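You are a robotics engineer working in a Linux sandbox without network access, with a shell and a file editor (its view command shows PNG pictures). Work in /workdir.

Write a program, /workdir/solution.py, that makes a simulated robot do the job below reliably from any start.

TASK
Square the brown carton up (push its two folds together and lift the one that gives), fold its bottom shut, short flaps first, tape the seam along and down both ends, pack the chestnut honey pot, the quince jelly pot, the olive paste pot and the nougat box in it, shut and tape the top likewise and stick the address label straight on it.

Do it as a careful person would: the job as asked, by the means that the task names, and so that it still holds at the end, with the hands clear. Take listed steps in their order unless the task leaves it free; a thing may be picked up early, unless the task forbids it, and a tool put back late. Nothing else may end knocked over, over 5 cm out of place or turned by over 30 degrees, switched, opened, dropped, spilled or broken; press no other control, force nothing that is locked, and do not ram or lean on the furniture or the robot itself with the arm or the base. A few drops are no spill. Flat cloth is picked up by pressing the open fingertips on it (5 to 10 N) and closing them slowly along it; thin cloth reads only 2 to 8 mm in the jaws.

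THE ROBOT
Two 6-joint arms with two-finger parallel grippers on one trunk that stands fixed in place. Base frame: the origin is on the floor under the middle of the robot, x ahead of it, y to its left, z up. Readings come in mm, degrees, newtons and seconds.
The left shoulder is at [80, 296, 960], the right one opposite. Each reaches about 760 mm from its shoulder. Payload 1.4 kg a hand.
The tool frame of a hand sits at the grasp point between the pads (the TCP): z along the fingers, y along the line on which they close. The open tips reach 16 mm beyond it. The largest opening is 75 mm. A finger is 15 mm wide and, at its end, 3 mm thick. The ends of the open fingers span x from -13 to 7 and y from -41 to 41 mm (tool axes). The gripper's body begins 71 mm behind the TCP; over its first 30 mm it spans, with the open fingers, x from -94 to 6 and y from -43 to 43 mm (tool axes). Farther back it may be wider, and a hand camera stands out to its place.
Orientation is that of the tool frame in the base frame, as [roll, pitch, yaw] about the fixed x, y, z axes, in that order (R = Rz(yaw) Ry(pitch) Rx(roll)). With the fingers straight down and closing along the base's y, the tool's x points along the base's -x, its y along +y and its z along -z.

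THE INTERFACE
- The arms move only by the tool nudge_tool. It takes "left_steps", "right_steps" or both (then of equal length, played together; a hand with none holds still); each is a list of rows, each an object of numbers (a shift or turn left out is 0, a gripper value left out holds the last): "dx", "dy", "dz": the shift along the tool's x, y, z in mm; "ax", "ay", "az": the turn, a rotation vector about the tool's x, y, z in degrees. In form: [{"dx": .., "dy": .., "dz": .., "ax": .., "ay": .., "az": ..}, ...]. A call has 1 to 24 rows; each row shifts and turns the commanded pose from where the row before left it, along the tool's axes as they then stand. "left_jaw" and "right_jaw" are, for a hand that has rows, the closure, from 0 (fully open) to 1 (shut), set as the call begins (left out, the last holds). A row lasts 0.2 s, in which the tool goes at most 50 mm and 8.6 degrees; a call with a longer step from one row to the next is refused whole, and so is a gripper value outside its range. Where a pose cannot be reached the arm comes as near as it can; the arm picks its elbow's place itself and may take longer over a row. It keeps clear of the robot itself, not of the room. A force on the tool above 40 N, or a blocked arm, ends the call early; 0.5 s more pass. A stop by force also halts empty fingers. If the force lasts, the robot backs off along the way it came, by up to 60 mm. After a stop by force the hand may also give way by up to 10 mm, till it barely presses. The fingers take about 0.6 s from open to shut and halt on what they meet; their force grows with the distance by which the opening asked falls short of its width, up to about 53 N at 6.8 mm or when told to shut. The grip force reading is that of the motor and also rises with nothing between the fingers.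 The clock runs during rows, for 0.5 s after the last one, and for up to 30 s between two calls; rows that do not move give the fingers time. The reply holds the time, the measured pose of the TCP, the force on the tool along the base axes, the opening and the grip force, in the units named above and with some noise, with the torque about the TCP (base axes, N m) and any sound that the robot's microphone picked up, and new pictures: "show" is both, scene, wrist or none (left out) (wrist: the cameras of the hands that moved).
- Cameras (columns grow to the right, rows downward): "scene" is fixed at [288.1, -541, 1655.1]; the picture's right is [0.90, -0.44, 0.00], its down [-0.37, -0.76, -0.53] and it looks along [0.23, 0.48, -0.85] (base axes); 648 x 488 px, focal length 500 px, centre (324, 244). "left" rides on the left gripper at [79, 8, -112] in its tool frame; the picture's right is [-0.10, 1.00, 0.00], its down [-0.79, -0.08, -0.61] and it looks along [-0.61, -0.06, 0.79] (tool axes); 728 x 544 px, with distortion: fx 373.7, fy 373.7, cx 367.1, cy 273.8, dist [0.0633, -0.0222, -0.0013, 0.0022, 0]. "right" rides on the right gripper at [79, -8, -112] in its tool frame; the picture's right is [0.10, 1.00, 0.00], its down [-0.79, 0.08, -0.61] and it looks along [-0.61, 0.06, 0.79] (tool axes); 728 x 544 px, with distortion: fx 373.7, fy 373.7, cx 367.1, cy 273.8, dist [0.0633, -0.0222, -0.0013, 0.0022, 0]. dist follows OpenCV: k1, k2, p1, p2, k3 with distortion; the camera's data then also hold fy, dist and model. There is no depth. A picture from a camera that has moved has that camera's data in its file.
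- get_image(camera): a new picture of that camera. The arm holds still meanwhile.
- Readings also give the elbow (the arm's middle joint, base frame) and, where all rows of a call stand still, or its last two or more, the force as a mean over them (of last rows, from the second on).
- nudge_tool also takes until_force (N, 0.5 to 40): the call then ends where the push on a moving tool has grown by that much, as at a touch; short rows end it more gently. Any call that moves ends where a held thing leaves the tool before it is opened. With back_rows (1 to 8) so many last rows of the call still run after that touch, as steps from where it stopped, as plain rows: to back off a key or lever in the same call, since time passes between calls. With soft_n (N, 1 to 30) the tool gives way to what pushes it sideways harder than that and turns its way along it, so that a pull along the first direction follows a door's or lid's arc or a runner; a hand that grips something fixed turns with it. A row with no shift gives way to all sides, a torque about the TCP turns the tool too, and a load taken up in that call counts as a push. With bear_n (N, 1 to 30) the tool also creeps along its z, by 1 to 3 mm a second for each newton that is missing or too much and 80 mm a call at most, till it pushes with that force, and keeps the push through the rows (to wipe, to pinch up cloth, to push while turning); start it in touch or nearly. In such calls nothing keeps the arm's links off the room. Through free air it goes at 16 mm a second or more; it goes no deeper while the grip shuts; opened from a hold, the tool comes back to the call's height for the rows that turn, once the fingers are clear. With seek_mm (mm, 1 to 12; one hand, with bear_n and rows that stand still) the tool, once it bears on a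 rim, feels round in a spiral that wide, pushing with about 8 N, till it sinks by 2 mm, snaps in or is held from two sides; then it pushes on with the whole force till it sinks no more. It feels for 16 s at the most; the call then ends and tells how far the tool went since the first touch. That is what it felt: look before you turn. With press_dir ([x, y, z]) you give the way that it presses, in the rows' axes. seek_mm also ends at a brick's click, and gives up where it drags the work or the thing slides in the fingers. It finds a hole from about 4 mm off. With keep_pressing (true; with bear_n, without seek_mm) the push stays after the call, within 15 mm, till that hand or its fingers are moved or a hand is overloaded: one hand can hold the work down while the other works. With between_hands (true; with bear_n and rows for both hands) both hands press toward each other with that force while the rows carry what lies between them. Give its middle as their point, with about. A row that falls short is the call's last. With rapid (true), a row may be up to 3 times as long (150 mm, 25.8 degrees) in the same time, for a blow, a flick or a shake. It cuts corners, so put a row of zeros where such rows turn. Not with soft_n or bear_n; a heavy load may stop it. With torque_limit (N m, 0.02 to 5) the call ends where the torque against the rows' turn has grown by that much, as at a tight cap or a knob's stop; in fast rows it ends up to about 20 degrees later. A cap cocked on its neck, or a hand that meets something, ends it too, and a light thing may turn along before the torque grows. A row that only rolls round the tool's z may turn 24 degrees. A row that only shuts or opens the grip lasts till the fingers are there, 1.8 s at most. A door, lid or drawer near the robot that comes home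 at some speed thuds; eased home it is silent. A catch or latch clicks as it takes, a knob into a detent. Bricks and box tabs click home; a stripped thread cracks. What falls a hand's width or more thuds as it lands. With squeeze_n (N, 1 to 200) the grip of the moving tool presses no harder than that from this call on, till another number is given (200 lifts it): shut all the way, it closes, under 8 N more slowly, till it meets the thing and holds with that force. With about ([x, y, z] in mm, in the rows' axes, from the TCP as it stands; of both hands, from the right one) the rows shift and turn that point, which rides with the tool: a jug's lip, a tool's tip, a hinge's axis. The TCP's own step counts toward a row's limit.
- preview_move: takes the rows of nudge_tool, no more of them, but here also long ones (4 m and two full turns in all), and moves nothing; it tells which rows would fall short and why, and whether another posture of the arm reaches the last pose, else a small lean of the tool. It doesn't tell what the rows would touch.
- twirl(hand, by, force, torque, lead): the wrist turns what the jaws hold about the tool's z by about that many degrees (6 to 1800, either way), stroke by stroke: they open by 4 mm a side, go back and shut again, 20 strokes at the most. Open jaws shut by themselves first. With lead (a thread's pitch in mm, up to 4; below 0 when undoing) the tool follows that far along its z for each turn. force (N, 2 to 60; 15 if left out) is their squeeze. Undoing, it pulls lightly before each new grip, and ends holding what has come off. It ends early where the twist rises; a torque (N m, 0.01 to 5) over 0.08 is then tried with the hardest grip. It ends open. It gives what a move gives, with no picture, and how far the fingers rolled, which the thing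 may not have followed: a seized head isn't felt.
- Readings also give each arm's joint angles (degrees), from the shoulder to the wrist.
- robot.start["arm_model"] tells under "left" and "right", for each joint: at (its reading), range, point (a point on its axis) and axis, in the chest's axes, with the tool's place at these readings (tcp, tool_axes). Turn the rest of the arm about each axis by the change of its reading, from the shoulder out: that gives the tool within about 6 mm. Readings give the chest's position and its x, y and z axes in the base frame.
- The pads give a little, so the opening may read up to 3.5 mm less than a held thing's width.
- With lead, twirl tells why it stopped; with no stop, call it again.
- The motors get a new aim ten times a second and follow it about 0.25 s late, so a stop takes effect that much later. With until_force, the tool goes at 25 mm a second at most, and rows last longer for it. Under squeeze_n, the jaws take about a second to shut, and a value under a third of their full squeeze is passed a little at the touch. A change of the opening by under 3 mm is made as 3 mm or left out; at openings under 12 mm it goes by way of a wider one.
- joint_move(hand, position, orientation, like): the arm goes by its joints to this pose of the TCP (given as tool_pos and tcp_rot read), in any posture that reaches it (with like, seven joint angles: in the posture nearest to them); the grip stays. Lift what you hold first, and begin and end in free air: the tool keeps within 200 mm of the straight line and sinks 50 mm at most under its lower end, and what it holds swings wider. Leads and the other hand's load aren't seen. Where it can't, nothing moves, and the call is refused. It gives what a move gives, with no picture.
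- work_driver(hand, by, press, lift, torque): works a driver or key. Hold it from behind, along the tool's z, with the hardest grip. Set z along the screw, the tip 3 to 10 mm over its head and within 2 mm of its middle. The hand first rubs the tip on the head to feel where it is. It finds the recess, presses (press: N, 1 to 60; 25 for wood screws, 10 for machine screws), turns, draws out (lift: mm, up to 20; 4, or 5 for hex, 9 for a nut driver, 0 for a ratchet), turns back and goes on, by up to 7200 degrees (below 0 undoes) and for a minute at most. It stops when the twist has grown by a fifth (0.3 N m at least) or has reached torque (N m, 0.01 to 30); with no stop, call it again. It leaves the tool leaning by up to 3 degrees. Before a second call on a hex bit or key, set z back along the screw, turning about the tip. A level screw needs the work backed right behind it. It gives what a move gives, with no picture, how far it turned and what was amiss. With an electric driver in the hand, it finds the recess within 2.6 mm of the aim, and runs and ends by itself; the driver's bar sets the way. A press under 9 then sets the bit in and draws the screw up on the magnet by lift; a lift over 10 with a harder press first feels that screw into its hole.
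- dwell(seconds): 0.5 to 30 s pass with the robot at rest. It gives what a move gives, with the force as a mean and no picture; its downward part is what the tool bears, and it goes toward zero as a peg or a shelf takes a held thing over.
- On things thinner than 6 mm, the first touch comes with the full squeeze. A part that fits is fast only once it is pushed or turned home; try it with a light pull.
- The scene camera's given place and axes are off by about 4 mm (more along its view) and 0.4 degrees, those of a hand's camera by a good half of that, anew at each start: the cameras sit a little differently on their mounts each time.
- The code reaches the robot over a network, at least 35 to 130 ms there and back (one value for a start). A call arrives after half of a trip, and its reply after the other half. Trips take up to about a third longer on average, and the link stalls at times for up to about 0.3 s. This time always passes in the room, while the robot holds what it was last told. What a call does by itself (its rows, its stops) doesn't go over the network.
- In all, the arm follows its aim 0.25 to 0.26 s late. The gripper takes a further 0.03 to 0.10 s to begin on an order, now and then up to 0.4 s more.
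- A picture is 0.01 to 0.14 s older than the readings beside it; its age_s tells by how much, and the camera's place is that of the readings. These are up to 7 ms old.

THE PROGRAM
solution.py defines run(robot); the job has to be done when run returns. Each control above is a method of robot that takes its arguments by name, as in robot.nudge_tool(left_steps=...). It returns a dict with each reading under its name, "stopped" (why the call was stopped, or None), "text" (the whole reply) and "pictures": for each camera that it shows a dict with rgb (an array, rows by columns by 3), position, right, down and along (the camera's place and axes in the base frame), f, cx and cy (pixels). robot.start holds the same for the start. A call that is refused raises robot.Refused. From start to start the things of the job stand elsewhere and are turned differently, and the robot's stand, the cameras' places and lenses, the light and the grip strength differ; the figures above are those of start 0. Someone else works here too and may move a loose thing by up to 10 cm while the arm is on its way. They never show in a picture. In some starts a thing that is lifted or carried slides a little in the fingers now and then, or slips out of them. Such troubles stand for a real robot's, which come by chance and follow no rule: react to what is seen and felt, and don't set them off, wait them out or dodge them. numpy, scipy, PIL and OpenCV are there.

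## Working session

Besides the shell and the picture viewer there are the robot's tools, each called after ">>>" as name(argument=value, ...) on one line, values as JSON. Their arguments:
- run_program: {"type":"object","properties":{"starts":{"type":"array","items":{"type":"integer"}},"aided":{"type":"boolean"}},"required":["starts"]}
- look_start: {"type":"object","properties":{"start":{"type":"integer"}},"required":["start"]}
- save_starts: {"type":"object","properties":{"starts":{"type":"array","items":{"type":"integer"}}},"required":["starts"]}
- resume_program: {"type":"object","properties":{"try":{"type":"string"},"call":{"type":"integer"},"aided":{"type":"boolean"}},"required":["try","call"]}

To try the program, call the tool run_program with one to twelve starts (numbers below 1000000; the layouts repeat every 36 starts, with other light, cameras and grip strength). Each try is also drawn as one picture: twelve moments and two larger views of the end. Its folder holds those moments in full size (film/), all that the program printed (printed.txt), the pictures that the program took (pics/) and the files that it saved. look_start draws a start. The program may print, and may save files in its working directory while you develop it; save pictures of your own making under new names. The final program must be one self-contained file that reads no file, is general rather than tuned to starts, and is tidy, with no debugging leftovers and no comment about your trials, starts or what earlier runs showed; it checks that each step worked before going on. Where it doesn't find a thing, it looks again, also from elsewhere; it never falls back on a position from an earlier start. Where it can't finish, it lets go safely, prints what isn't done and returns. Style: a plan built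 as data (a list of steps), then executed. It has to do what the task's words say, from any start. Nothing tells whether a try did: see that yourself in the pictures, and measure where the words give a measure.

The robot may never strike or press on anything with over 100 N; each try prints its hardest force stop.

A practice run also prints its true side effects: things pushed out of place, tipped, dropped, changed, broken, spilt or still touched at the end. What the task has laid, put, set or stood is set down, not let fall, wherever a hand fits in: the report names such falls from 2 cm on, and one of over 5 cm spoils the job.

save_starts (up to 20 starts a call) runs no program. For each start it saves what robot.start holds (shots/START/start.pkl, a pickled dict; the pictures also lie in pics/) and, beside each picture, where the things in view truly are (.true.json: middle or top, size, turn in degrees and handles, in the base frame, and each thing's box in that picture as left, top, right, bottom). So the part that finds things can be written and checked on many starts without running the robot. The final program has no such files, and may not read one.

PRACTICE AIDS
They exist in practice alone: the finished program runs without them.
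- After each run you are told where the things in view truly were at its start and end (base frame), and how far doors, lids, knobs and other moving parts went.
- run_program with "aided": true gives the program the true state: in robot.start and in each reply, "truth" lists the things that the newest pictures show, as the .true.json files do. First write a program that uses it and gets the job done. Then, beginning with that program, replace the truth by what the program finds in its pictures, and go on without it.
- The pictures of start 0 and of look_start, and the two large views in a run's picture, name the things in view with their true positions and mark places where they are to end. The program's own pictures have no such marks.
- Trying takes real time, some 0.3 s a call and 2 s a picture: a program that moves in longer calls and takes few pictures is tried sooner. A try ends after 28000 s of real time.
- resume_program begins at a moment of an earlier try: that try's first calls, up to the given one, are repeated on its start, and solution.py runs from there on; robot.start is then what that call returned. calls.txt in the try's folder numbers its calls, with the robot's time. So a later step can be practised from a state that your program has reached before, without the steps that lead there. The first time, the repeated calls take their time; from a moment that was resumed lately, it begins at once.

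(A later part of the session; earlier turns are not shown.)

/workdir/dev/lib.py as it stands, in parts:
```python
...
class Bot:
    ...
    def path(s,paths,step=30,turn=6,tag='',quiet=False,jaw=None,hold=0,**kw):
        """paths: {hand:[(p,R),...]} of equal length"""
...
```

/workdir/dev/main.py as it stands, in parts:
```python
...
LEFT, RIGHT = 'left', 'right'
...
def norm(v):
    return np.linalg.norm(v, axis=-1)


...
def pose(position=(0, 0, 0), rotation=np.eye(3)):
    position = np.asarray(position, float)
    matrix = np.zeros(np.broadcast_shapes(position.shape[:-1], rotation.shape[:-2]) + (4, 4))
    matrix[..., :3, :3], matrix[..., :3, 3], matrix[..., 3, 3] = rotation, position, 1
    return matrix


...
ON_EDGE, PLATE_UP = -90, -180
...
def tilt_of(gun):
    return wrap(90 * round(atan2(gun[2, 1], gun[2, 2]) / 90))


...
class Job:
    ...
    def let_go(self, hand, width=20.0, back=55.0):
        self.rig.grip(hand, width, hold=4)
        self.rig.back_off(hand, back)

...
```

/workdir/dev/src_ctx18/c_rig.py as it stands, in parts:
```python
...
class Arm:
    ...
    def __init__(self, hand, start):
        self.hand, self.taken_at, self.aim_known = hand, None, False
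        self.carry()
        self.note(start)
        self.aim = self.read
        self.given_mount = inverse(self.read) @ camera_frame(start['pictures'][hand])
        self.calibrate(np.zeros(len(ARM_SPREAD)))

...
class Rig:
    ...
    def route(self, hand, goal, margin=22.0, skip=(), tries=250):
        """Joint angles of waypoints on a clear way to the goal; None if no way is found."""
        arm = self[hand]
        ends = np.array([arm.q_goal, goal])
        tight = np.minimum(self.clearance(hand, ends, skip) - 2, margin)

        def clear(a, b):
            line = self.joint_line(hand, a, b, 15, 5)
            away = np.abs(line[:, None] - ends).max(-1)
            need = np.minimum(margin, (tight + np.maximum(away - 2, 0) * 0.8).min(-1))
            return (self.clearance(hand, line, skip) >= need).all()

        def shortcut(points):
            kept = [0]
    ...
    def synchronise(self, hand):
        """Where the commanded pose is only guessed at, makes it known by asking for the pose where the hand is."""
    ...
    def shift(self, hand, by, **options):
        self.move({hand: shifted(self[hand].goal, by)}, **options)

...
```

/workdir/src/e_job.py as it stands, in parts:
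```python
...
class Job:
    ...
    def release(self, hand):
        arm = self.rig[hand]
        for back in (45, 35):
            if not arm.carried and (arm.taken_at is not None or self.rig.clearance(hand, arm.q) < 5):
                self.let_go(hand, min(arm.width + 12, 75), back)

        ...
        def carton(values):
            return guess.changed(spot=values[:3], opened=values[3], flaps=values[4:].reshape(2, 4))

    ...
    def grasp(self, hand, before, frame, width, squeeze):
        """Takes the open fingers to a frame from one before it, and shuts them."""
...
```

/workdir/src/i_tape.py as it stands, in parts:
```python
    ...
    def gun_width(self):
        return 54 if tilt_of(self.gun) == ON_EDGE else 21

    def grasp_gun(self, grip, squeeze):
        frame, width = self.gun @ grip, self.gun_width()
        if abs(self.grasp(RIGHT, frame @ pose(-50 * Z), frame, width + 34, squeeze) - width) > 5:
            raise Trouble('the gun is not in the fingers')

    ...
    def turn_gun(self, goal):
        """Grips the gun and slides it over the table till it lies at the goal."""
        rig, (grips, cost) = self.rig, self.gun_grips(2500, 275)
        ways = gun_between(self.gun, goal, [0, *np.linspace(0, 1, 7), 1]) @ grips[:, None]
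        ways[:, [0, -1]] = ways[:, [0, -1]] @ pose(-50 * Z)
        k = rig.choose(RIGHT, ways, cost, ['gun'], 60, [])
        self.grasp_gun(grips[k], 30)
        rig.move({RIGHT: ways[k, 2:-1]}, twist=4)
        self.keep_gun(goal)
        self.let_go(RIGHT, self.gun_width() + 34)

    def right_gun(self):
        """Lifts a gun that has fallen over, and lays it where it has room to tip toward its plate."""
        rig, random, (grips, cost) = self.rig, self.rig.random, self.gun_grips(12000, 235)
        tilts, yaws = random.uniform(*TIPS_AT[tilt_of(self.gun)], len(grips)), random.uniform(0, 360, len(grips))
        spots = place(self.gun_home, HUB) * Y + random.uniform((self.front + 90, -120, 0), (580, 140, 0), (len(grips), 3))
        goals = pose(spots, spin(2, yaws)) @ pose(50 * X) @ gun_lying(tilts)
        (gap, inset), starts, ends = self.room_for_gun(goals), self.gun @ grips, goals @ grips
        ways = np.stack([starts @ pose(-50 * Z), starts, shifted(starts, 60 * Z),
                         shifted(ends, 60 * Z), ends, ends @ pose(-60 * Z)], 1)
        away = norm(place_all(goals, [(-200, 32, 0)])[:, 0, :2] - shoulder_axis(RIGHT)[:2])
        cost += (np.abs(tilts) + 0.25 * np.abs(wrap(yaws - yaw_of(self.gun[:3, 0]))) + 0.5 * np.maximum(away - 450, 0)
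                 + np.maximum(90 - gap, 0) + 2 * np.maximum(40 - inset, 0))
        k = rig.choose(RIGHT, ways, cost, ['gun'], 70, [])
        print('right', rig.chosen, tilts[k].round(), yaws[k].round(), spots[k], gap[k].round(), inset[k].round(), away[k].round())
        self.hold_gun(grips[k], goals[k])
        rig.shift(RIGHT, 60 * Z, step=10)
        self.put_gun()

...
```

```bash
cd /workdir; cat src/g_flaps.py
```

```text
    # ---- the flaps

    def sides(self):
        """The walls at the seam's left and right end, the far one and the near one."""
        left = self.carton.wall_toward(SEAM)
        far = self.carton.wall_toward(np.cross(self.carton.outward(left), Z), (FRONT, BACK))
        return left, (left + 2) % 4, far, (far + 2) % 4

    def folding(self, end, *stages, start=None):
        """The carton at moments on its way through stages of flap angles; the first moment comes twice."""
        states = [start or self.carton] * 2
        for goals in stages:
            start = states[-1].flaps[end]
            count = int(max(abs(goal - start[wall]) for wall, goal in goals.items()) / 14) + 1
            states += [states[-1].folded(end, {wall: start[wall] + k / count * (goal - start[wall])
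                                               for wall, goal in goals.items()}) for k in range(1, count + 1)]
        return states

    def pinches(self, states, end, wall, corner=None, count=4000):
        """Ways for a hand to pinch a flap and go with it, beginning clear of it; and their cost.

        It is taken at its free edge, or at the corner that lies toward a direction.
        """
        random, flaps = self.rig.random, [state.flap(end, wall) for state in states]
        along, slant = random.uniform(-1, 1, count) * (flaps[0].half[0] - 20), random.uniform(-62, 62, count)
        depth, cost = np.full(count, 20.0), 0.1 * np.abs(slant)
        if corner is not None:
            sign, depth = np.sign(flaps[0].frame[:3, 0] @ corner), random.uniform(16, 30, count)
            along, slant = sign * (flaps[0].half[0] - random.uniform(14, 24, count)), sign * (65 + slant / 3)
        rotation = spin(1, slant) @ DOWN @ spin(2, random.choice([0, 180], count))
        grips = pose(np.outer(along, X) + np.outer(FLAP / 2 - depth, Z), rotation)
        ways = np.array([flap.frame for flap in flaps]) @ grips[:, None]
        ways[:, 0] = ways[:, 0] @ pose(-52 * Z)
        return ways, cost

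    def pinch(self, hand, way):
        if not 1.7 < self.grasp(hand, way[0], way[1], 32, 30) < 6:
            raise Trouble('the flap is not in the fingers')

    def pushes(self, states, end, wall, outs, sideways, toward, width=0.0, count=4000):
        """Ways for a fingertip to follow a flap, beginning clear of it; and their cost.

        The tip slips from outs[0] to outs[1] from the hinge, at a place in the range sideways, counted from
        the flap's middle toward a direction. Of open fingers, the outer one pushes and both end level.
        """
        random, outward = self.rig.random, states[0].outward(wall)
        side = np.cross(Z, outward) * np.sign(np.cross(Z, outward) @ toward)
        angles = np.array([state.flaps[end, wall] for state in states])
        share = (angles - angles[0]) / (angles[-1] - angles[0])
        points, normals = map(np.array, zip(*[state.on_flap(end, wall, out) for state, out
                                              in zip(states, outs[0] + share * (outs[1] - outs[0]))]))
        points[0] += 12 * normals[0] + 30 * Z
        points[1:] += 6 * normals[1:] * (share[1:, None] == 0)
        points = points + random.uniform(*sideways, (count, 1, 1)) * side
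        first = random.uniform(-15, 55, count)
        last = np.zeros(count) if width else random.uniform(-25, 55, count)
        lean = (first[:, None] + np.outer(last - first, share))[..., None]
        slant = random.uniform(-50, 50, (count, 1, 1)) + random.uniform(-25, 25, (count, 1, 1)) * (1 - share[:, None])
        pointing = -(outward * sin(lean) + Z * cos(lean)) * cos(slant) + side * sin(slant)
        if width:
            flip = random.choice([-1, 1], (count, 1, 1))
            rotation = axes(pointing, y=outward * flip)
            points = points - rotation[..., 1] * flip * (width / 2 + TIP_HALF[1])
        else:
            rotation = axes(pointing, random.normal(0, 1, (count, 1, 3)) * (1, 1, 0))
        return touching(points, normals, rotation), 0.2 * np.abs(first - 25) + 0.1 * np.abs(slant[:, -1, 0])

    def bend(self, states, end, walls, corner=None):
        """Each hand pinches the flap of its wall and takes it through the carton's states; they keep hold."""
        rig, ways, other = self.rig, {}, None
        for hand, wall in walls.items():
            skip = ['other'] * (other is None and len(walls) > 1)
            ways[hand] = self.pick(hand, states, self.pinches(states, end, wall, corner), 16, skip, other)
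            other = rig[hand].reach(ways[hand])[0]
        for hand, way in ways.items():
            self.pinch(hand, way)
        rig.move({hand: way[2:-1] for hand, way in ways.items()}, step=7, twist=3.5, hold=15)
        rig.settle({hand: way[-2] for hand, way in ways.items()})
        print('   bent', *[change_between(rig[hand].tool, way[-2]) for hand, way in ways.items()], *[rig[hand].force for hand in ways])
        rig.move({hand: way[-1] for hand, way in ways.items()}, step=7, twist=3.5)
        self.keep(states[-1])

    def lean_flap(self, end, wall):
        """The right hand leans a short flap in and keeps hold; it pulls the carton square and into place meanwhile."""
        carton = self.carton
        square = carton.opened_to(135 - carton.opened / 2, (wall + 2) % 4)
        states = [carton, carton, square] + [square.folded(end, {wall: angle})
                                             for angle in np.linspace(carton.flaps[end, wall], 52, 6)[1:]]
        there = states[-1].changed(opened=90).placed(self.bench, self.sides()[0], SEAM)
        self.bend(states + [there, there.folded(end, {wall: 30})], end, {RIGHT: wall})

    def span_flaps(self, end, carton, skip=()):
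        """How the right hand's open fingers push the right short flap down and come to rest on both."""
        _, right, far, _ = self.sides()
        states = self.folding(end, {right: 97}, start=carton)
        with self.rig.keeping_free([carton.folded(end, {far: angle}).flap(end, far) for angle in (20, 40, 60, 80)]):
            return states, self.pick(RIGHT, states, self.pushes(states, end, right, (70, 72), (15, 55), -FAR, 75), 75, skip)

    def lean_left_flap(self, end):
        left = self.sides()[0]
        if self.carton.flaps[end, left] < 18:
            self.spread_long_flaps(end, -2 if self.troubled else 2.5)
            self.lean_flap(end, left)
            self.let_go(RIGHT)
            self.find_carton([RIGHT], shear=4, flaps=3)
        if self.carton.flaps[end, left] < 18:
            raise Trouble('the short flap does not go in')

    def spread_long_flaps(self, end, most):
        """Bends the long flaps out if they lean in by more than an angle, so that the short ones pass between them."""
        for wall in self.sides()[2:]:
            if self.carton.flaps[end, wall] > most:
                states = self.folding(end, {wall: -20}, {wall: -8})
                self.let_go(first_possible(lambda hand: self.bend(states, end, {hand: wall}) or hand, (RIGHT, LEFT)))
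                self.clear_hands()

    def fold_short_flaps(self, end):
        """Folds both short flaps down and leans the far long one over them, which keeps them there."""
        rig, (left, right, far, _) = self.rig, self.sides()
        if self.carton.flaps[end, far] > 22:
            return self.keep(self.carton.folded(end, {left: 86, right: 86}))
        if self.carton.flaps[end, right] < 18:
            self.lean_flap(end, right)
            self.find_carton([LEFT], shear=3, flaps=3, reach=30)
        else:
            self.bring_to(self.bench)
            self.keep(self.carton.folded(end, {left: 25, right: 25}))
        HOOK(self, 'locked')
        states = self.folding(end, {left: 99})
        later = rig.joints(RIGHT, self.span_flaps(end, states[-1], ['other'])[1])
        with rig.keeping_free([Balls(*rig[RIGHT].balls(later[[0, 2, 4, -1]], 75))]):
            way = self.pick(LEFT, states, self.pushes(states, end, left, (33, 37), (-55, 55), FAR))
        self.follow({LEFT: way}, {LEFT: 0}, states[-1], 0)
        self.release(RIGHT)
        self.find_carton([RIGHT], shear=2, flaps=4, reach=30)
        HOOK(self, 'shortL')
        states, way = self.span_flaps(end, self.carton)
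        self.follow({RIGHT: way}, {RIGHT: 75}, states[-1])
        rig.back_off(LEFT, 40)
        self.keep(self.carton.folded(end, {left: 95}))
        HOOK(self, 'shorts')
        try:
            self.find_carton([LEFT], shear=2, flaps=2, reach=40)
            self.lean_long_flap(end, far)
        finally:
            rig.move({RIGHT: way[-2::-1]}, step=14)
        self.keep(self.carton.folded(end, {left: 86, right: 86}))
        rig.park(RIGHT)
        self.let_go(LEFT)
        self.find_carton([LEFT], shear=2, flaps=4)
        if self.carton.flaps[end, far] < 22:
            raise Trouble('the long flap does not stay over the short ones')

    def fold_long_flaps(self, end):
        far, near = self.sides()[2:]
        self.bring_to(self.bench)
        if end == BOTTOM and self.carton.flaps[end, near] < 22:
            self.lean_long_flap(end, near)
            self.let_go(LEFT)
            self.find_carton([LEFT], shear=2, flaps=4)
        HOOK(self, 'long')
        self.crease(end)
        if self.carton.flaps[end, [far, near]].min() < 38:
            raise Trouble('the long flaps spring back too far')

    def lean_long_flap(self, end, wall):
        """The left hand takes a long flap by its corner, bends it as far as there is room and keeps hold."""
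        def bend(angle):
            states = self.folding(end, {wall: angle}) + [self.carton.folded(end, {wall: 0.6 * angle})]
            self.bend(states, end, {LEFT: wall}, SEAM)
        first_possible(bend, (70, 63, 57, 52, 47))

    def crease(self, end):
        """Presses both long flaps right down, so that they spring back less; an upright one waits for the other."""
        rig, (far, near) = self.rig, self.sides()[2:]
        states = self.folding(end, {far: 89} | ({near: 89} if self.carton.flaps[end, near] > 18 else {}), {near: 89})
        top = pose(self.carton.frame[:3, 3] + HINGE[FRONT] * Z, axes(Z, SEAM))
        rig.grip(LEFT, 0)
        with rig.keeping_free([block((-300, -30), (-200, 200), (100, 400), top)]):
            left = self.pick(LEFT, states, self.pushes(states, end, far, (65, 60), (0, 15), SEAM), skip=['other'])
        right = self.pick(RIGHT, states, self.pushes(states, end, near, (65, 60), (-15, 0), SEAM),
                          other=rig[LEFT].reach(left)[0])
        self.follow({LEFT: left, RIGHT: right}, {LEFT: 0, RIGHT: 0}, self.carton.folded(end, {far: 48, near: 48}))
        rig.robot.dwell(seconds=8)
        rig.move({LEFT: left[-2::-1], RIGHT: right[-2::-1]}, step=14)
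        rig.park(LEFT)
        self.find_carton([RIGHT], shear=1, flaps=4, reach=30)

    # ---- turning over

    def clasps(self, path, wall, spot, count=3000):
        """Ways for shut fingertips to press on a wall and go with the carton, beginning and ending clear; and their cost.

        The spot is given in the carton's axes, from the wall's middle. The hand may tip less than the carton,
        which then swings on the fingertips by its own weight.
        """
        random, frames = self.rig.random, np.array([state.boxes()[wall].frame for state in path])
        own_axes = frames[0, :3, :3].T @ path[0].frame[:3, :3]
        around, slant, lag = random.uniform((0, 25, 0), (360, 72, 0.7), (count, 1, 3)).T[..., None].swapaxes(1, 2)
        rotation = axes((X * cos(around) + Z * sin(around)) * sin(slant) + Y * cos(slant), random.normal(0, 1, (count, 1, 3)))
        rotation = spin(1, own_axes[1, 0] * lag[..., 0] * [path[0].tipped - state.tipped for state in path]) @ rotation
        grips = touching(own_axes @ spot - CARD / 2 * Y, -Y, rotation)
        grips[:, [0, -1]] = shifted(grips[:, [0, -1]], -22 * Y)
        return frames @ grips, (0.3 * np.abs(slant - 45) + 60 * lag).ravel()

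    def tip_over(self, goal, spot, lift=14.0, run_in=0.0):
        """Takes the carton between both hands' fingertips and sets it down as the goal shows it.

        It may run in low over the table at the end: if it hangs askew, its edge then drags and rights it.
        """
        rig, start = self.rig, self.carton
        short = goal.moved(pose(run_in * goal.ahead))
        change = np.r_[short.spot[:2] - start.spot[:2], wrap(goal.spot[2] - start.spot[2])]
        path = [start.changed(spot=start.spot + change * k, tipped=start.tipped + k * (goal.tipped - start.tipped))
                for k in np.linspace(0, 1, 7)]
        heights = np.array([place(state.frame, spot)[2] for state in path])
        lifts = lift + np.maximum.accumulate(heights) - heights
        low = [short.changed(lift=29), goal.changed(lift=25)] * bool(run_in)
        path = [start] * 2 + [state.changed(lift=height) for state, height in zip(path, lifts)] + low + [goal] * 2
        walls = dict(zip(HANDS, self.sides()))
        right = self.pick(RIGHT, path, self.clasps(path, walls[RIGHT], spot), skip=['other'])
        left = self.pick(LEFT, path, self.clasps(path, walls[LEFT], spot), other=rig.joints(RIGHT, right))
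        ways = {LEFT: left, RIGHT: right}
        for hand, way in ways.items():
            rig.travel(hand, way[0], jaws={hand: 0}, margin=15)
            rig.guide(hand, TIP)
        for k, force in [(0, 0), (1, 0), (1, 3), *((k, 12) for k in range(1, len(path) - 1)), (-2, 0), (-1, 0)]:
            outward = {hand: path[k].outward(wall) for hand, wall in walls.items()}
            off = rig.glide({hand: ways[hand][k] for hand in HANDS}, {hand: -force * outward[hand] for hand in HANDS})
            HOOK(self, k, off)
            print('   clasp', k, round(sum(off[hand][:3] @ outward[hand] for hand in HANDS)))
            if sum(off[hand][:3] @ outward[hand] for hand in HANDS) > 40:
                rig.glide({hand: shifted(ways[hand][k], 15 * outward[hand]) for hand in HANDS})
                raise Trouble('the carton has slipped from between the fingertips')
        self.keep(goal)
        rig.park(RIGHT)
        self.find_carton([RIGHT], shear=1, flaps=3, others=[goal.changed(tipped=start.tipped)] * bool(lift))

    def bring_to(self, middle, within=45.0):
        """Slides the carton to a place, with its seam the usual way, unless it stands so."""
        goal = self.carton.placed(middle, self.sides()[2], FAR)
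        if norm(goal.rim() - self.carton.rim()).max() > within:
            self.tip_over(goal, (0, 0, 0), 0)

    def turn_upright(self):
        """Tips the carton by quarter turns, each time holding it where it comes to hang as it is to stand."""
        self.make_room()
        for _ in range(4):
            if self.carton.tipped == 90:
                self.tip_over(self.carton.changed(tipped=0).placed(self.bench, self.sides()[0], SEAM), (0, 60, 2))
            elif self.carton.tipped == 0:
                upright = self.carton.changed(tipped=-90).placed(self.packing, self.sides()[0], SEAM)
                first_possible(lambda run_in: self.tip_over(upright, (0, 5, 30), 10, run_in), (50, 25, 0))
        if self.carton.tipped != -90:
            raise Trouble('the carton does not come upright')

    def swing_short_flaps(self, angle, rest, middle):
        """Both hands bend the short top flaps to an angle, from which they spring back, and draw the carton to a place."""
        left, right = self.sides()[:2]
        states = self.folding(TOP, {left: angle, right: angle}) + [self.carton.folded(TOP, {left: rest, right: rest})]
        self.bend(states + [states[-1].placed(middle, left, SEAM)] * 2, TOP, {LEFT: left, RIGHT: right})
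        for hand in HANDS:
            self.let_go(hand)
        self.rig.park(LEFT)
        self.find_carton([RIGHT], shear=0.3, flaps=5)

    def raise_short_flaps(self):
        for name in GOODS:
            self.rig.things.pop(name, None)
        self.spread_long_flaps(TOP, 1.3)
        first_possible(lambda angle: self.swing_short_flaps(angle, KEPT * angle - 12, self.bench), (18, 10, 3))

    def open_out(self):
        self.swing_short_flaps(-52, -28, self.packing)
        self.rig.park(RIGHT)
```

```bash
cd /workdir; cat src/h_goods.py src/j_label.py src/k_run.py; cat dev/stub_drop.py | tail -60
```

```text
    # ---- the goods

    def spot(self, name, views, about, reach):
        return spot_good(name, views, about, reach, self.screens(name, 'leaflet', 'unknown'))

    def find_good(self, name, views=()):
        """Looks for a good where it stood, then farther around and from more places. Tells how far it has gone."""
        rig, (was,) = self.rig, self.rig.things[name]
        views, middle = [rig.picture('scene'), *views], was.frame[:3, 3]
        found = self.spot(name, views, middle, 12) if len(views) > 1 else None
        if found is None:
            self.views = [view for sight in (-Z, vec(.8, -.2, -1)) if (view := rig.look(LEFT, middle, sight, 380))]
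            self.views.append(rig.picture('scene'))
            found = self.search(name, lambda seen: self.spot(name, seen, middle, 50 * len(seen)))
        rig.things[name] = [found]
        return norm(found.corners()[:, None] - was.corners()).min(1).max()

    def work_area(self):
        return [block((-130, 135), (-100, 140), (0, 0), pose(np.r_[middle, 0], axes(Z, SEAM))).corners()
                for middle in (self.bench, self.packing)]

    def set_aside(self, name, outlines=()):
        """Stands a good where the left hand gets at it with ease, clear of these outlines and of the work."""
        rig, count = self.rig, 4000
        spots = rig.random.uniform((max(self.front + 50, 250), 50, 0), (600, self.side - 45, 0), (count, 1, 3))
        room = np.min([apart(spots, outline) for outline in [*outlines, *self.work_area()]], 0)
        others = np.min([apart(spots, corners) for corners in self.screens(name, 'carton', 'gun')], 0)
        away, yaws = (spots[:, 0] - shoulder_axis(LEFT))[:, :2], rig.random.uniform(-180, 180, count)
        cost = (np.maximum(110 - room, 0) ** 2 / 40 + np.maximum(75 - others, 0) ** 2 / 15
                + 0.1 * np.abs(norm(away) - 370) + 0.2 * np.abs(wrap(yaws, 180)) * (name == NOUGAT))
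        targets = pose(spots[:, 0], spin(2, yaw_of(away.T) + yaws)) @ good_at(name, 0, 0).frame
        self.carry(name, targets, cost, [95 * Z, 30 * Z, 5 * Z, -1 * Z])
        print('aside', name, rig.things[name][0].frame[:2, 3])

    def make_room(self, outlines=()):
        """Sets aside the goods that stand in these outlines or where the carton is to be worked on."""
        for _ in range(8):
            names = [name for name in self.loose for outline in [*outlines, *self.work_area()]
                     if apart(self.rig.things[name][0].corners(), outline) < 18]
            if not names:
                return
            first_possible(lambda name: self.set_aside(name, outlines), list(dict.fromkeys(names + self.loose)))

    def carrying(self, name, targets, cost, descent):
        """The left hand's way from over a good to the best of the targets; also its grip, its width and that target."""
        rig, count, (body,) = self.rig, len(targets), self.rig.things[name]
        sideways = unit(np.cross(body.frame[:3, 3] - shoulder_axis(LEFT), Z))

        def gripped(axis):
            tilt, stretch = rig.random.uniform(-45, 45, count), rig.random.choice([0, 0, 10, 20], count)
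            grips = pose((body.half[2] - 14) * Z, spin(2, 90 - 90 * axis) @ DOWN @ spin(1, tilt))
            turns = rig.random.choice([0, 180], count) if name == NOUGAT else rig.random.uniform(0, 360, count)
            starts = body.frame @ pose(rotation=spin(2, turns)) @ grips
            above = pose(starts[:, :3, 3] + 70 * Z, turn(np.outer(stretch, sideways)) @ starts[:, :3, :3])
            lean = np.minimum(-28 - tilt, 0)
            ends = [shifted(targets @ grips, by) @ pose(rotation=spin(1, lean * ramp(by[2], 70, 190))) for by in descent]
            ways = np.stack([above, starts] + ends, 1)
            k = rig.choose(LEFT, ways, cost + 0.1 * np.abs(tilt) + 0.5 * stretch, [name], 2 * body.half[axis] + 6)
            print(name, rig.chosen, tilt[k].round(), stretch[k], axis)
            return ways[k], grips[k], 2 * body.half[axis], targets[k]
        return first_possible(gripped, (1, 0))

    def reach_for(self, name, *where):
        """Brings the left hand over a good, and fits its way of carrying to where the good is seen from there."""
        rig = self.rig
        for _ in range(6):
            (body,), (way, *rest) = rig.things[name], self.carrying(name, *where)
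            rig.travel(LEFT, way[0], jaws={LEFT: 75}, margin=15, hold=2)
            gone = self.find_good(name, [rig.picture(LEFT)])
            print('gone', round(gone))
            if gone < 12:
                change = change_between(body.frame, rig.things[name][0].frame)
                twist = wrap(change[5], 180) * (name == NOUGAT) * Z
                way[:2] = shifted(turned(way[:2], twist, body.frame[:3, 3]), change[:3])
                return way, *rest
        raise Trouble(f'the {name} does not stay where it is seen')

    def carry(self, name, targets, cost, descent):
        """Takes a good and stands it at one of the targets, coming down through the given offsets."""
        rig, (way, grip, width, target) = self.rig, self.reach_for(name, targets, cost, descent)
        (body,) = rig.things[name]
        if abs(self.grasp(LEFT, way[0], way[1], width + 20, 10 if name == NOUGAT else 25) - width + 2) > 4:
            raise Trouble(f'the {name} is not in the fingers')
        rig[LEFT].carry(name, type(body)(inverse(grip), 2 * body.half).balls(16))
        rig.move({LEFT: way[0]}, step=12)
        rig.travel(LEFT, way[2], step=28, twist=7, margin=18)
        rig.guide(LEFT, 0 * Z)
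        for frame in way[2:]:
            off = rig.glide({LEFT: frame}, step=12)
        print('off', off[LEFT], rig[LEFT].force)
        rig[LEFT].carry()
        rig.things[name] = [type(body)(target, 2 * body.half)]
        rig.grip(LEFT, width + 9, hold=4)
        rig.glide({LEFT: way[-3:1:-1]}, step=16)

    def pack(self, name):
        random, carton, count = self.rig.random, self.carton, 4000
        if self.troubled and not self.inside(name):
            self.find_good(name)
        along = carton.outward(self.sides()[0])
        across, (u, v) = np.cross(along, Z), SLOTS[name]
        spot, slide = carton.frame[:3, 3] + u * along + v * across, along * 16 * (name != NOUGAT)
        yaws = yaw_of(-along) + random.uniform(-1, 1, count) * (6 if name == NOUGAT else 16)
        targets = good_at(name, *spot[:2], 0, TABLE + 6).frame @ pose(rotation=spin(2, yaws))
        descent = [(25 - u) * along - v * across + 195 * Z, slide + 100 * Z, slide + 50 * Z, slide + 6 * Z, 0 * Z]
        try:
            if not self.inside(name):
                self.carry(name, targets, 0, descent)
        except NoRoom:
            first_possible(self.set_aside, self.loose)
            self.carry(name, targets, 0, descent)
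        self.loose.remove(name)

    def inside(self, name):
        return (np.abs(inverse(self.carton.frame) @ self.rig.things[name][0].frame)[:2, 3] < (LENGTH / 2, WIDTH / 2)).all()

    def check_goods(self):
        """Looks into the carton for the top of each good; packs what is found elsewhere."""
        rig, views = self.rig, []
        for hand in HANDS:
            views += filter(None, [rig.look(hand, self.carton.frame[:3, 3], -Z, 330)])
            rig.park(hand)
            print('inside', np.array([top_shows(name, views, rig.things[name][0].frame) for name in GOODS]) * 10)
            self.loose = [name for name in GOODS if top_shows(name, views, rig.things[name][0].frame) < 0.3]
            if not self.loose:
                return
        name = self.loose[0]
        self.find_good(name)
        self.pack(name)
        raise Trouble(f'the {name} does not show in the carton')

    # ---- the label

    def keep_label(self, frame):
        self.label = frame
        self.rig.things.update(feeder=[box.moved(frame) for box in FEEDER], label=[LABEL.moved(frame)])

    def label_way(self, carton, need=4.0, count=6000):
        """How the left hand draws the label off and lays it on the carton: its way, its grip and the label's place."""
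        rig, random = self.rig, self.rig.random
        dip, swing, flip = random.uniform(0, 18, count), random.uniform(-50, 50, count), random.choice([-1, 1], count)
        grips = by_tip(15 * X, spin(1, dip) @ spin(2, swing) @ axes(np.tile(X, (count, 1)), y=np.outer(flip, Z)))
        goals = seam_of(carton) @ pose(171 * X + np.outer(random.choice([-33, 33], count), Y), spin(2, 180))
        laying = [pose((x, 0, height), spin(1, 36)) @ pose(-15 * X)
                  for x, height in ((50, 105), (50, 75), (36, 60), (27, 45), (22, 30), (20, 17))]
        drawing = [pose((x, 0, height)) for x, height in ((-40, 0), (0, 0), (-25, 8), (-45, 70))]
        ways = np.stack([self.label @ move @ grips for move in drawing] + [goals @ move @ grips for move in laying], 1)
        k = rig.choose(LEFT, ways, dip + 0.3 * np.abs(swing), ['feeder', 'label', 'carton'], 14,
                       carton.boxes() + rig.things['feeder'], need=need)
        print('label', rig.chosen, dip[k].round(), swing[k].round())
        return ways[k], grips[k], goals[k]

    def clear_feeder(self):
        """Looks at the label, and slides the carton away from it if the hand has no room between them."""
        rig = self.rig
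        rig.park(RIGHT)
        self.views = [view for sight in (vec(.5, 0, -1), vec(1, -.3, -.6))
                      if (view := rig.look(LEFT, place(self.label, 40 * X), self.label[:3, :3] @ sight, 250))]
        self.keep_label(self.search('label', spot_label))
        middles = [self.stand_near(self.bench + (-10, -by), (620, 440)) for by in (60, 110)]
        states = [self.carton] + [self.carton.placed(middle, self.sides()[0], SEAM) for middle in middles]

        def tried(state):
            self.label_way(state, 4 if state is states[-1] else 11)
            return state
        self.bring_to(first_possible(tried, states).frame[:2, 3])
        rig.park(RIGHT)

    def stick_label(self):
        """The left hand draws the label off its feeder and lays it on a top flap; the right one presses it on."""
        rig, count = self.rig, 4000
        self.clear_feeder()
        way, grip, goal = self.label_way(self.carton)
        self.grasp(LEFT, way[0], way[1], 24, 30)
        rig.move({LEFT: way[2:4]}, step=5)
        rig[LEFT].carry('label', block((40, 115), (-38, 38), (-40, 0), inverse(grip)).balls(20))
        rig.travel(LEFT, way[4], step=25, twist=6)
        rig[LEFT].carry()
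        self.label, rig.things['label'] = goal, []
        rig.guide(LEFT, TIP)
        for frame in way[4:]:
            rig.glide({LEFT: frame})
        rotation, lean = self.leaning(count)
        dabs = np.stack([touching(place(goal, (x, 0, 0)), Z, rotation) for x in (62, 96, 19)], 1)
        later = rig.joints(LEFT, np.array([way[-1], shifted(way[-1], -50 * goal[:3, 0]), rig[LEFT].forward(HOME)]))
        dabs = dabs[rig.choose(RIGHT, dabs, lean, ['carton'], 0, self.carton.boxes(), other=later)]
        rig.travel(RIGHT, shifted(dabs[0], 40 * Z), jaws={RIGHT: 0}, margin=15)
        self.press(RIGHT, [shifted(dabs[0], 20 * Z), dabs[0]], 9)
        rig.grip(LEFT, 10, hold=5)
        rig.glide({LEFT: shifted(way[-1], -50 * goal[:3, 0])}, step=4)
        rig.park(LEFT)
        for dab in dabs[1:]:
            self.lift_off(RIGHT, 20)
            self.press(RIGHT, [shifted(dab, 20 * Z), dab], 9)
        self.lift_off(RIGHT)

    def check_label(self):
        rig = self.rig
        views = [view for sight in (-Z, vec(.5, 0, -1)) if (view := rig.look(RIGHT, place(self.label, 57 * X), sight, 260))]
        HOOK(self, 'taped', views, self.label)
        guess = [*self.label[:2, 3], yaw_of(self.label[:3, 0]), self.label[2, 3]]
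        fit = Fit(label_shape, guess, (10, 10, 6, 2), views, 36, gap=7)
        print('label seen', round(fit.quality, 2), fit.values - guess)
        if fit.quality < 0.6 or abs(fit.values[2] - guess[2]) > 10:
            raise Trouble('the label is not seen to lie straight on the carton')

    def clear_hands(self):
        for hand in HANDS:
            self.rig.park(hand)


PLAN = [
    ('find the flat carton', Job.survey),
    ('find the other things', Job.find_the_rest),
    ('lay the carton out', Job.lay_out),
    ('square the carton up', Job.square_up),
    ('stand it on its head', Job.stand_on_head),
    ('push it on till it stays square', Job.set_square),
    ('lean a short bottom flap in', Job.lean_left_flap, BOTTOM),
    ('fold the short bottom flaps down', Job.fold_short_flaps, BOTTOM),
    ('fold the long bottom flaps over them', Job.fold_long_flaps, BOTTOM),
    ('tape its bottom', Job.seal, BOTTOM),
    ('turn it upright', Job.turn_upright),
    ('open its top out', Job.open_out),
    *[(f'pack the {name}', Job.pack, name) for name in GOODS],
    ('see that all goods are in', Job.check_goods),
    ('raise the short top flaps', Job.raise_short_flaps),
    ('lean a short top flap in', Job.lean_left_flap, TOP),
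    ('fold the short top flaps down', Job.fold_short_flaps, TOP),
    ('fold the long top flaps over them', Job.fold_long_flaps, TOP),
    ('tape its top', Job.seal, TOP),
    ('stick the label on', Job.stick_label),
    ('see that the label is on', Job.check_label),
    ('lay the gun back', Job.return_gun),
    ('take the hands clear', Job.clear_hands),
]


def run(robot):
    job = Job(robot)
    for index, (_, step, *arguments) in enumerate(PLAN):
        try:
            job.attempt(step, *arguments)
        except Trouble as trouble:
            print(f'Stopped: {trouble}. Not done:', '; '.join(name for name, *_ in PLAN[index:]))
            return
    print('The carton is packed, taped and labelled.')
import os; os.environ['OPENBLAS_NUM_THREADS']='1'
import sys; sys.path.insert(0,'/workdir/dev')
from runner import *
def drop(job,k):
    rig=job.rig; job.bring_to(job.bench); ajar=job.carton; job.take_gun(); job.gun_hold=GUN_HOLD
    if k==0: job.hold_shut(ajar.folded(BOTTOM,dict.fromkeys(range(4),90)))
    q=rig[RIGHT].reach(shifted(job.holding(STROKE['to the end'][0]),-75*Z*(k%2)))[0]
    if k>1:
        way=[rig[RIGHT].q_goal]+rig.route(RIGHT,q,8); q=way[-2]+(q-way[-2])*rig.random.uniform(.4,.9)
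    rig.travel(RIGHT,q,step=25,twist=6)
    with suppress(Trouble): rig.grip(RIGHT,26,hold=5); rig.grip(RIGHT,0,hold=4)
    rig.things['carton']+=ajar.boxes(); job.stand_back(); brief(job,'drop')
    job.find_carton([RIGHT],1,8,others=[ajar])
_fg=Job.find_gun
def fg(job):
    try: _fg(job)
    finally:
        t=next((v for n,v in job.rig.robot.truth.items() if 'gun' in n and 'centre' in v),{})
        print('   true',job.rig.robot.n,t.get('centre'),t.get('yaw'),t.get('tilt'),'mine',job.gun is not None and (job.gun@GUN_MIDDLE)[:3,3].round())
Job.find_gun=fg
def run(robot): go(robot,plan=PLAN[:9]+[('practice drop',drop,k) for k in range(5)]+PLAN[9:10]+PLAN[-2:])
```

```bash
cd /workdir; rm -rf dev/src_ctx21; cp -r src dev/src_ctx21; cat dev/ed.py; python - <<'E'
import sys; sys.path.insert(0,'dev')
def sub(f,a,b):
    p='src/'+f; s=open(p).read(); assert s.count(a)==1,(f,a,s.count(a)); open(p,'w').write(s.replace(a,b))
sub('i_tape.py','''        return 54 if tilt_of(self.gun) == ON_EDGE else 21

''','''        return 54 if tilt_of(self.gun) == ON_EDGE else 21

    def short_of_gun(self, frames):
        return frames @ pose(-(self.gun_width() + 29) * Z)

''')
sub('i_tape.py','self.grasp(RIGHT, frame @ pose(-50 * Z), frame,','self.grasp(RIGHT, self.short_of_gun(frame), frame,')
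sub('i_tape.py','ways[:, [0, -1]] = ways[:, [0, -1]] @ pose(-50 * Z)','ways[:, [0, -1]] = self.short_of_gun(ways[:, [0, -1]])')
sub('i_tape.py','np.stack([starts @ pose(-50 * Z), starts,','np.stack([self.short_of_gun(starts), starts,')
sub('c_rig.py','self.hand, self.taken_at, self.aim_known = hand, None, False','self.hand, self.taken_at, self.aim_known, self.push = hand, None, False, 0 * Z')
sub('c_rig.py','''        arm = self[hand]
        self.synchronise(hand)
        goal, room''','''        arm = self[hand]
        arm.push = 0 * Z
        self.synchronise(hand)
        goal, room''')
sub('e_job.py','''        arm = self.rig[hand]
        for back in (45, 35):''','''        arm = self.rig[hand]
        if not arm.carried and arm.push[2] < -0.99 * norm(arm.push) and self.carton.tipped:
            self.rig.shift(hand, 85 * Z)
        for back in (45, 35):''')
E
python dev/build.py; cd dev; time OPENBLAS_NUM_THREADS=1 N=12 python simgun.py 21 8 2>&1 | tail -30
```

```text
def sub(f,a,b,n=1):
    f='/workdir/src/'+f if '/' not in f else f
    s=open(f).read(); assert s.count(a)>=1,(f,a); open(f,'w').write(s.replace(a,b,n))
def cut(f,a,b,new):
    """replace from the start of a up to the start of b (None: end)"""
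    f='/workdir/src/'+f if '/' not in f else f
    s=open(f).read(); i=s.index(a); j=len(s) if b is None else s.index(b,i+1); open(f,'w').write(s[:i]+new+s[j:])
21 first1 1.0s: E3d/6s E2/3s E3d/5s U3d/6s U3/6s E2/3s E2d/4s E1/2s E3d/5s U3/5s U3/5s E1/2s
8 first1 1.0s: E2/5s E3d/8s E1/2s U3d/6s U4/10s E1/2s E2/3s E2/3s E2/3s U5d/10s U3/5s E2/3s
real	1m15.462s
user	2m16.134s
sys	0m11.561s
```

```bash
cd /workdir; python - <<'E'
import sys; sys.path.insert(0,'dev')
from ed import sub
sub('i_tape.py','''        self.let_go(RIGHT, self.gun_width() + 34)
''','''        self.let_go(RIGHT, self.gun_width() + 34, self.gun_width() + 34)
''')
E
python dev/build.py; cd dev; (OPENBLAS_NUM_THREADS=1 timeout 280 python sim.py 1 7 13 > /tmp/s1.txt 2>&1 &) ; OPENBLAS_NUM_THREADS=1 timeout 280 python sim.py 20 27 33 > /tmp/s2.txt 2>&1; sleep 15; tail -n 12 /tmp/s1.txt /tmp/s2.txt | cut -c1-200
```

```text
==> /tmp/s1.txt <==
1 ok [707c 4937r 96p 104s aside2 b[ 420 -120] p[380 -55]]
7 ok [760c 5254r 102p 90s aside3 b[ 420 -120] p[405 -30]]
13 ok [688c 4828r 94p 41s aside2 b[ 420 -120] p[380 -55]]

==> /tmp/s2.txt <==
20 ok [741c 5213r 100p 84s aside3 b[ 420 -120] p[405 -30]]
27 ok [741c 5097r 100p 81s aside3 b[ 420 -120] p[380 -55]]
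33 ok |7:right [ 410. -193. 1024.] [757c 5243r 105p 55s aside3 b[ 420 -120] p[380 -55]]
```

```bash
cd /workdir; cp dev/stub_drop.py solution.py; df -h /workdir | tail -1
```

```text
/dev/vda        252G  6.1G   76G   8% /
```

>>> run_program(starts=[301,314], aided=true)

```text
start 301: the program ran to its end; ended at 1295 s after 752 calls; force stops 0; side effects: none; picture: runs/118_start301/film.png
truly, at the start (base frame, mm): brown carton middle [399.0, -224.0, 722.0], turned -101.0 degrees; chestnut honey pot middle [366.0, -6.0, 753.0], turned -16.0 degrees; brown carton inside top [356.0, -215.0, 803.0], turned -101.0 degrees; quince jelly pot middle [385.0, 82.0, 753.0], turned 166.0 degrees; olive paste pot middle [391.0, 177.0, 753.0], turned -12.0 degrees; nougat box middle [553.0, 198.0, 755.0], turned -94.0 degrees; address label middle [573.0, 63.0, 795.0], turned -117.0 degrees; brown carton left bottom flap middle [319.0, -178.0, 728.0], turned to 0.0 degrees (shut 90.0, open 0.0); brown carton front bottom flap middle [310.0, -206.0, 722.0], turned to 0.0 degrees (shut 90.0, open 0.0); brown carton left wall middle [405.0, -194.0, 728.0], turned to 2.0 degrees (shut 90.0, open 0.0); brown carton back bottom flap middle [279.0, -363.0, 731.0], turned to 0.0 degrees (shut 90.0, open 0.0); brown carton left top flap middle [491.0, -211.0, 728.0], turned to 0.0 degrees (shut 90.0, open 0.0); brown carton back wall middle [369.0, -381.0, 731.0], turned to 178.0 degrees (shut 90.0, open 0.0); brown carton front top flap middle [489.0, -242.0, 722.0], turned to 0.0 degrees (shut 90.0, open 0.0); brown carton right bottom flap middle [277.0, -393.0, 725.0], turned to -0.0 degrees (shut 90.0, open 0.0); brown carton right wall middle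 [363.0, -411.0, 725.0], turned to 2.0 degrees (shut 90.0, open 0.0)
truly, at the end (base frame, mm): brown carton middle [475.0, -96.0, 851.0], turned 121.0 degrees; chestnut honey pot middle [417.0, 312.0, 753.0], turned 25.0 degrees; brown carton inside top [405.0, -138.0, 896.0], turned 121.0 degrees; nougat box middle [553.0, 198.0, 755.0], turned -94.0 degrees; address label middle [573.0, 63.0, 795.0], turned -117.0 degrees; brown carton back wall middle [334.0, -180.0, 851.0], turned to 90.0 degrees (shut 90.0, open 0.0); brown carton back bottom flap middle [369.0, -159.0, 902.0], turned to 90.2 degrees (shut 90.0, open 0.0); brown carton left bottom flap middle [441.0, -199.0, 898.0], turned to 89.9 degrees (shut 90.0, open 0.0); brown carton left wall middle [462.0, -234.0, 851.0], turned to 90.0 degrees (shut 90.0, open 0.0); brown carton back top flap middle [335.0, -180.0, 760.0], turned to 0.3 degrees (shut 90.0, open 0.0); brown carton front bottom flap middle [440.0, -117.0, 902.0], turned to 90.2 degrees (shut 90.0, open 0.0); brown carton right bottom flap middle [368.0, -77.0, 898.0], turned to 89.9 degrees (shut 90.0, open 0.0); brown carton left top flap middle [462.0, -233.0, 764.0], turned to 1.4 degrees (shut 90.0, open 0.0); brown carton right wall middle [347.0, -42.0, 851.0], turned to 90.0 degrees (shut 90.0, open 0.0); red tape gun middle [454.0, -589.0, 749.0], turned 21.0 degrees; brown carton right top flap middle [347.0, -43.0, 764.0], turned to 0.6 degrees (shut 90.0, open 0.0)
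truly, parts that move: brown carton left bottom flap turns from 90 (shut) to 0 (open) degrees: 0 at the start, -0.5 to 97.4 on the way, 89.9 at the end; brown carton front bottom flap turns from 90 (shut) to 0 (open) degrees: 0 at the start, -4.2 to 90.3 on the way, 90.2 at the end; brown carton left wall turns from 90 (shut) to 0 (open) degrees: 2 at the start, 2 to 131.3 on the way, 90 at the end; brown carton back bottom flap turns from 90 (shut) to 0 (open) degrees: 0 at the start, -23.1 to 90.3 on the way, 90.2 at the end; brown carton left top flap turns from 90 (shut) to 0 (open) degrees: 0 at the start, -0.5 to 1.5 on the way, 1.4 at the end; brown carton back wall turns from 90 (shut) to 0 (open) degrees: 178 at the start, 48.7 to 178 on the way, 90 at the end; brown carton front top flap turns from 90 (shut) to 0 (open) degrees: 0 at the start, -0.5 to 2.2 on the way, 0.9 at the end; brown carton right bottom flap turns from 90 (shut) to 0 (open) degrees: -0 at the start, -1.1 to 97.8 on the way, 89.9 at the end
done 1490s cpu93

start 314: the program ran to its end; ended at 1506 s after 853 calls; force stops 0; side effects: none; picture: runs/118_start314/film.png
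truly, at the start (base frame, mm): brown carton middle [487.0, -54.0, 722.0], turned -75.0 degrees; chestnut honey pot middle [416.0, 160.0, 753.0], turned 26.0 degrees; brown carton inside top [444.0, -66.0, 803.0], turned -75.0 degrees; quince jelly pot middle [367.0, 299.0, 753.0], turned 137.0 degrees; olive paste pot middle [546.0, 293.0, 753.0], turned -21.0 degrees; nougat box middle [523.0, 172.0, 755.0], turned 145.0 degrees; address label middle [641.0, 181.0, 795.0], turned -104.0 degrees; brown carton left bottom flap middle [394.0, -49.0, 728.0], turned to 0.0 degrees (shut 90.0, open 0.0); brown carton front bottom flap middle [399.0, -79.0, 722.0], turned to 0.0 degrees (shut 90.0, open 0.0); brown carton left wall middle [479.0, -25.0, 728.0], turned to 2.0 degrees (shut 90.0, open 0.0); brown carton back bottom flap middle [441.0, -233.0, 731.0], turned to 0.0 degrees (shut 90.0, open 0.0); brown carton right bottom flap middle [453.0, -261.0, 725.0], turned to -0.0 degrees (shut 90.0, open 0.0); brown carton back wall middle [529.0, -208.0, 731.0], turned to 178.0 degrees (shut 90.0, open 0.0); brown carton left top flap middle [563.0, -2.0, 728.0], turned to 0.0 degrees (shut 90.0, open 0.0); brown carton front top flap middle [575.0, -30.0, 722.0], turned to 0.0 degrees (shut 90.0, open 0.0); brown carton right wall middle [537.0, -238.0, 725.0], turned to 2.0 degrees (shut 90.0, open 0.0)
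truly, at the end (base frame, mm): brown carton middle [476.0, -87.0, 851.0], turned 121.0 degrees; chestnut honey pot middle [421.0, 432.0, 753.0], turned 160.0 degrees; brown carton inside top [406.0, -129.0, 896.0], turned 121.0 degrees; quince jelly pot middle [367.0, 299.0, 753.0], turned 137.0 degrees; olive paste pot middle [546.0, 293.0, 753.0], turned -21.0 degrees; nougat box middle [523.0, 172.0, 755.0], turned 145.0 degrees; address label middle [641.0, 181.0, 795.0], turned -104.0 degrees; brown carton back wall middle [337.0, -172.0, 851.0], turned to 90.0 degrees (shut 90.0, open 0.0); brown carton back bottom flap middle [371.0, -151.0, 902.0], turned to 90.2 degrees (shut 90.0, open 0.0); brown carton left bottom flap middle [443.0, -190.0, 898.0], turned to 90.0 degrees (shut 90.0, open 0.0); brown carton left wall middle [465.0, -225.0, 851.0], turned to 90.0 degrees (shut 90.0, open 0.0); brown carton back top flap middle [337.0, -172.0, 760.0], turned to 0.4 degrees (shut 90.0, open 0.0); brown carton front bottom flap middle [442.0, -108.0, 902.0], turned to 90.3 degrees (shut 90.0, open 0.0); brown carton right bottom flap middle [369.0, -69.0, 898.0], turned to 90.0 degrees (shut 90.0, open 0.0); brown carton left top flap middle [464.0, -224.0, 764.0], turned to 1.3 degrees (shut 90.0, open 0.0); brown carton right wall middle [348.0, -34.0, 851.0], turned to 90.0 degrees (shut 90.0, open 0.0)
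truly, parts that move: brown carton left bottom flap turns from 90 (shut) to 0 (open) degrees: 0 at the start, 0 to 100.8 on the way, 90 at the end; brown carton front bottom flap turns from 90 (shut) to 0 (open) degrees: 0 at the start, -2.8 to 90.3 on the way, 90.3 at the end; brown carton left wall turns from 90 (shut) to 0 (open) degrees: 2 at the start, 2 to 132.6 on the way, 90 at the end; brown carton back bottom flap turns from 90 (shut) to 0 (open) degrees: 0 at the start, -44.2 to 90.3 on the way, 90.2 at the end; brown carton right bottom flap turns from 90 (shut) to 0 (open) degrees: -0 at the start, -8.3 to 100.9 on the way, 90 at the end; brown carton back wall turns from 90 (shut) to 0 (open) degrees: 178 at the start, 47.4 to 178 on the way, 90 at the end; brown carton left top flap turns from 90 (shut) to 0 (open) degrees: 0 at the start, -7.5 to 1.4 on the way, 1.3 at the end; brown carton front top flap turns from 90 (shut) to 0 (open) degrees: 0 at the start, -1.2 to 8.3 on the way, 0.3 at the end
done 1686s cpu102
```

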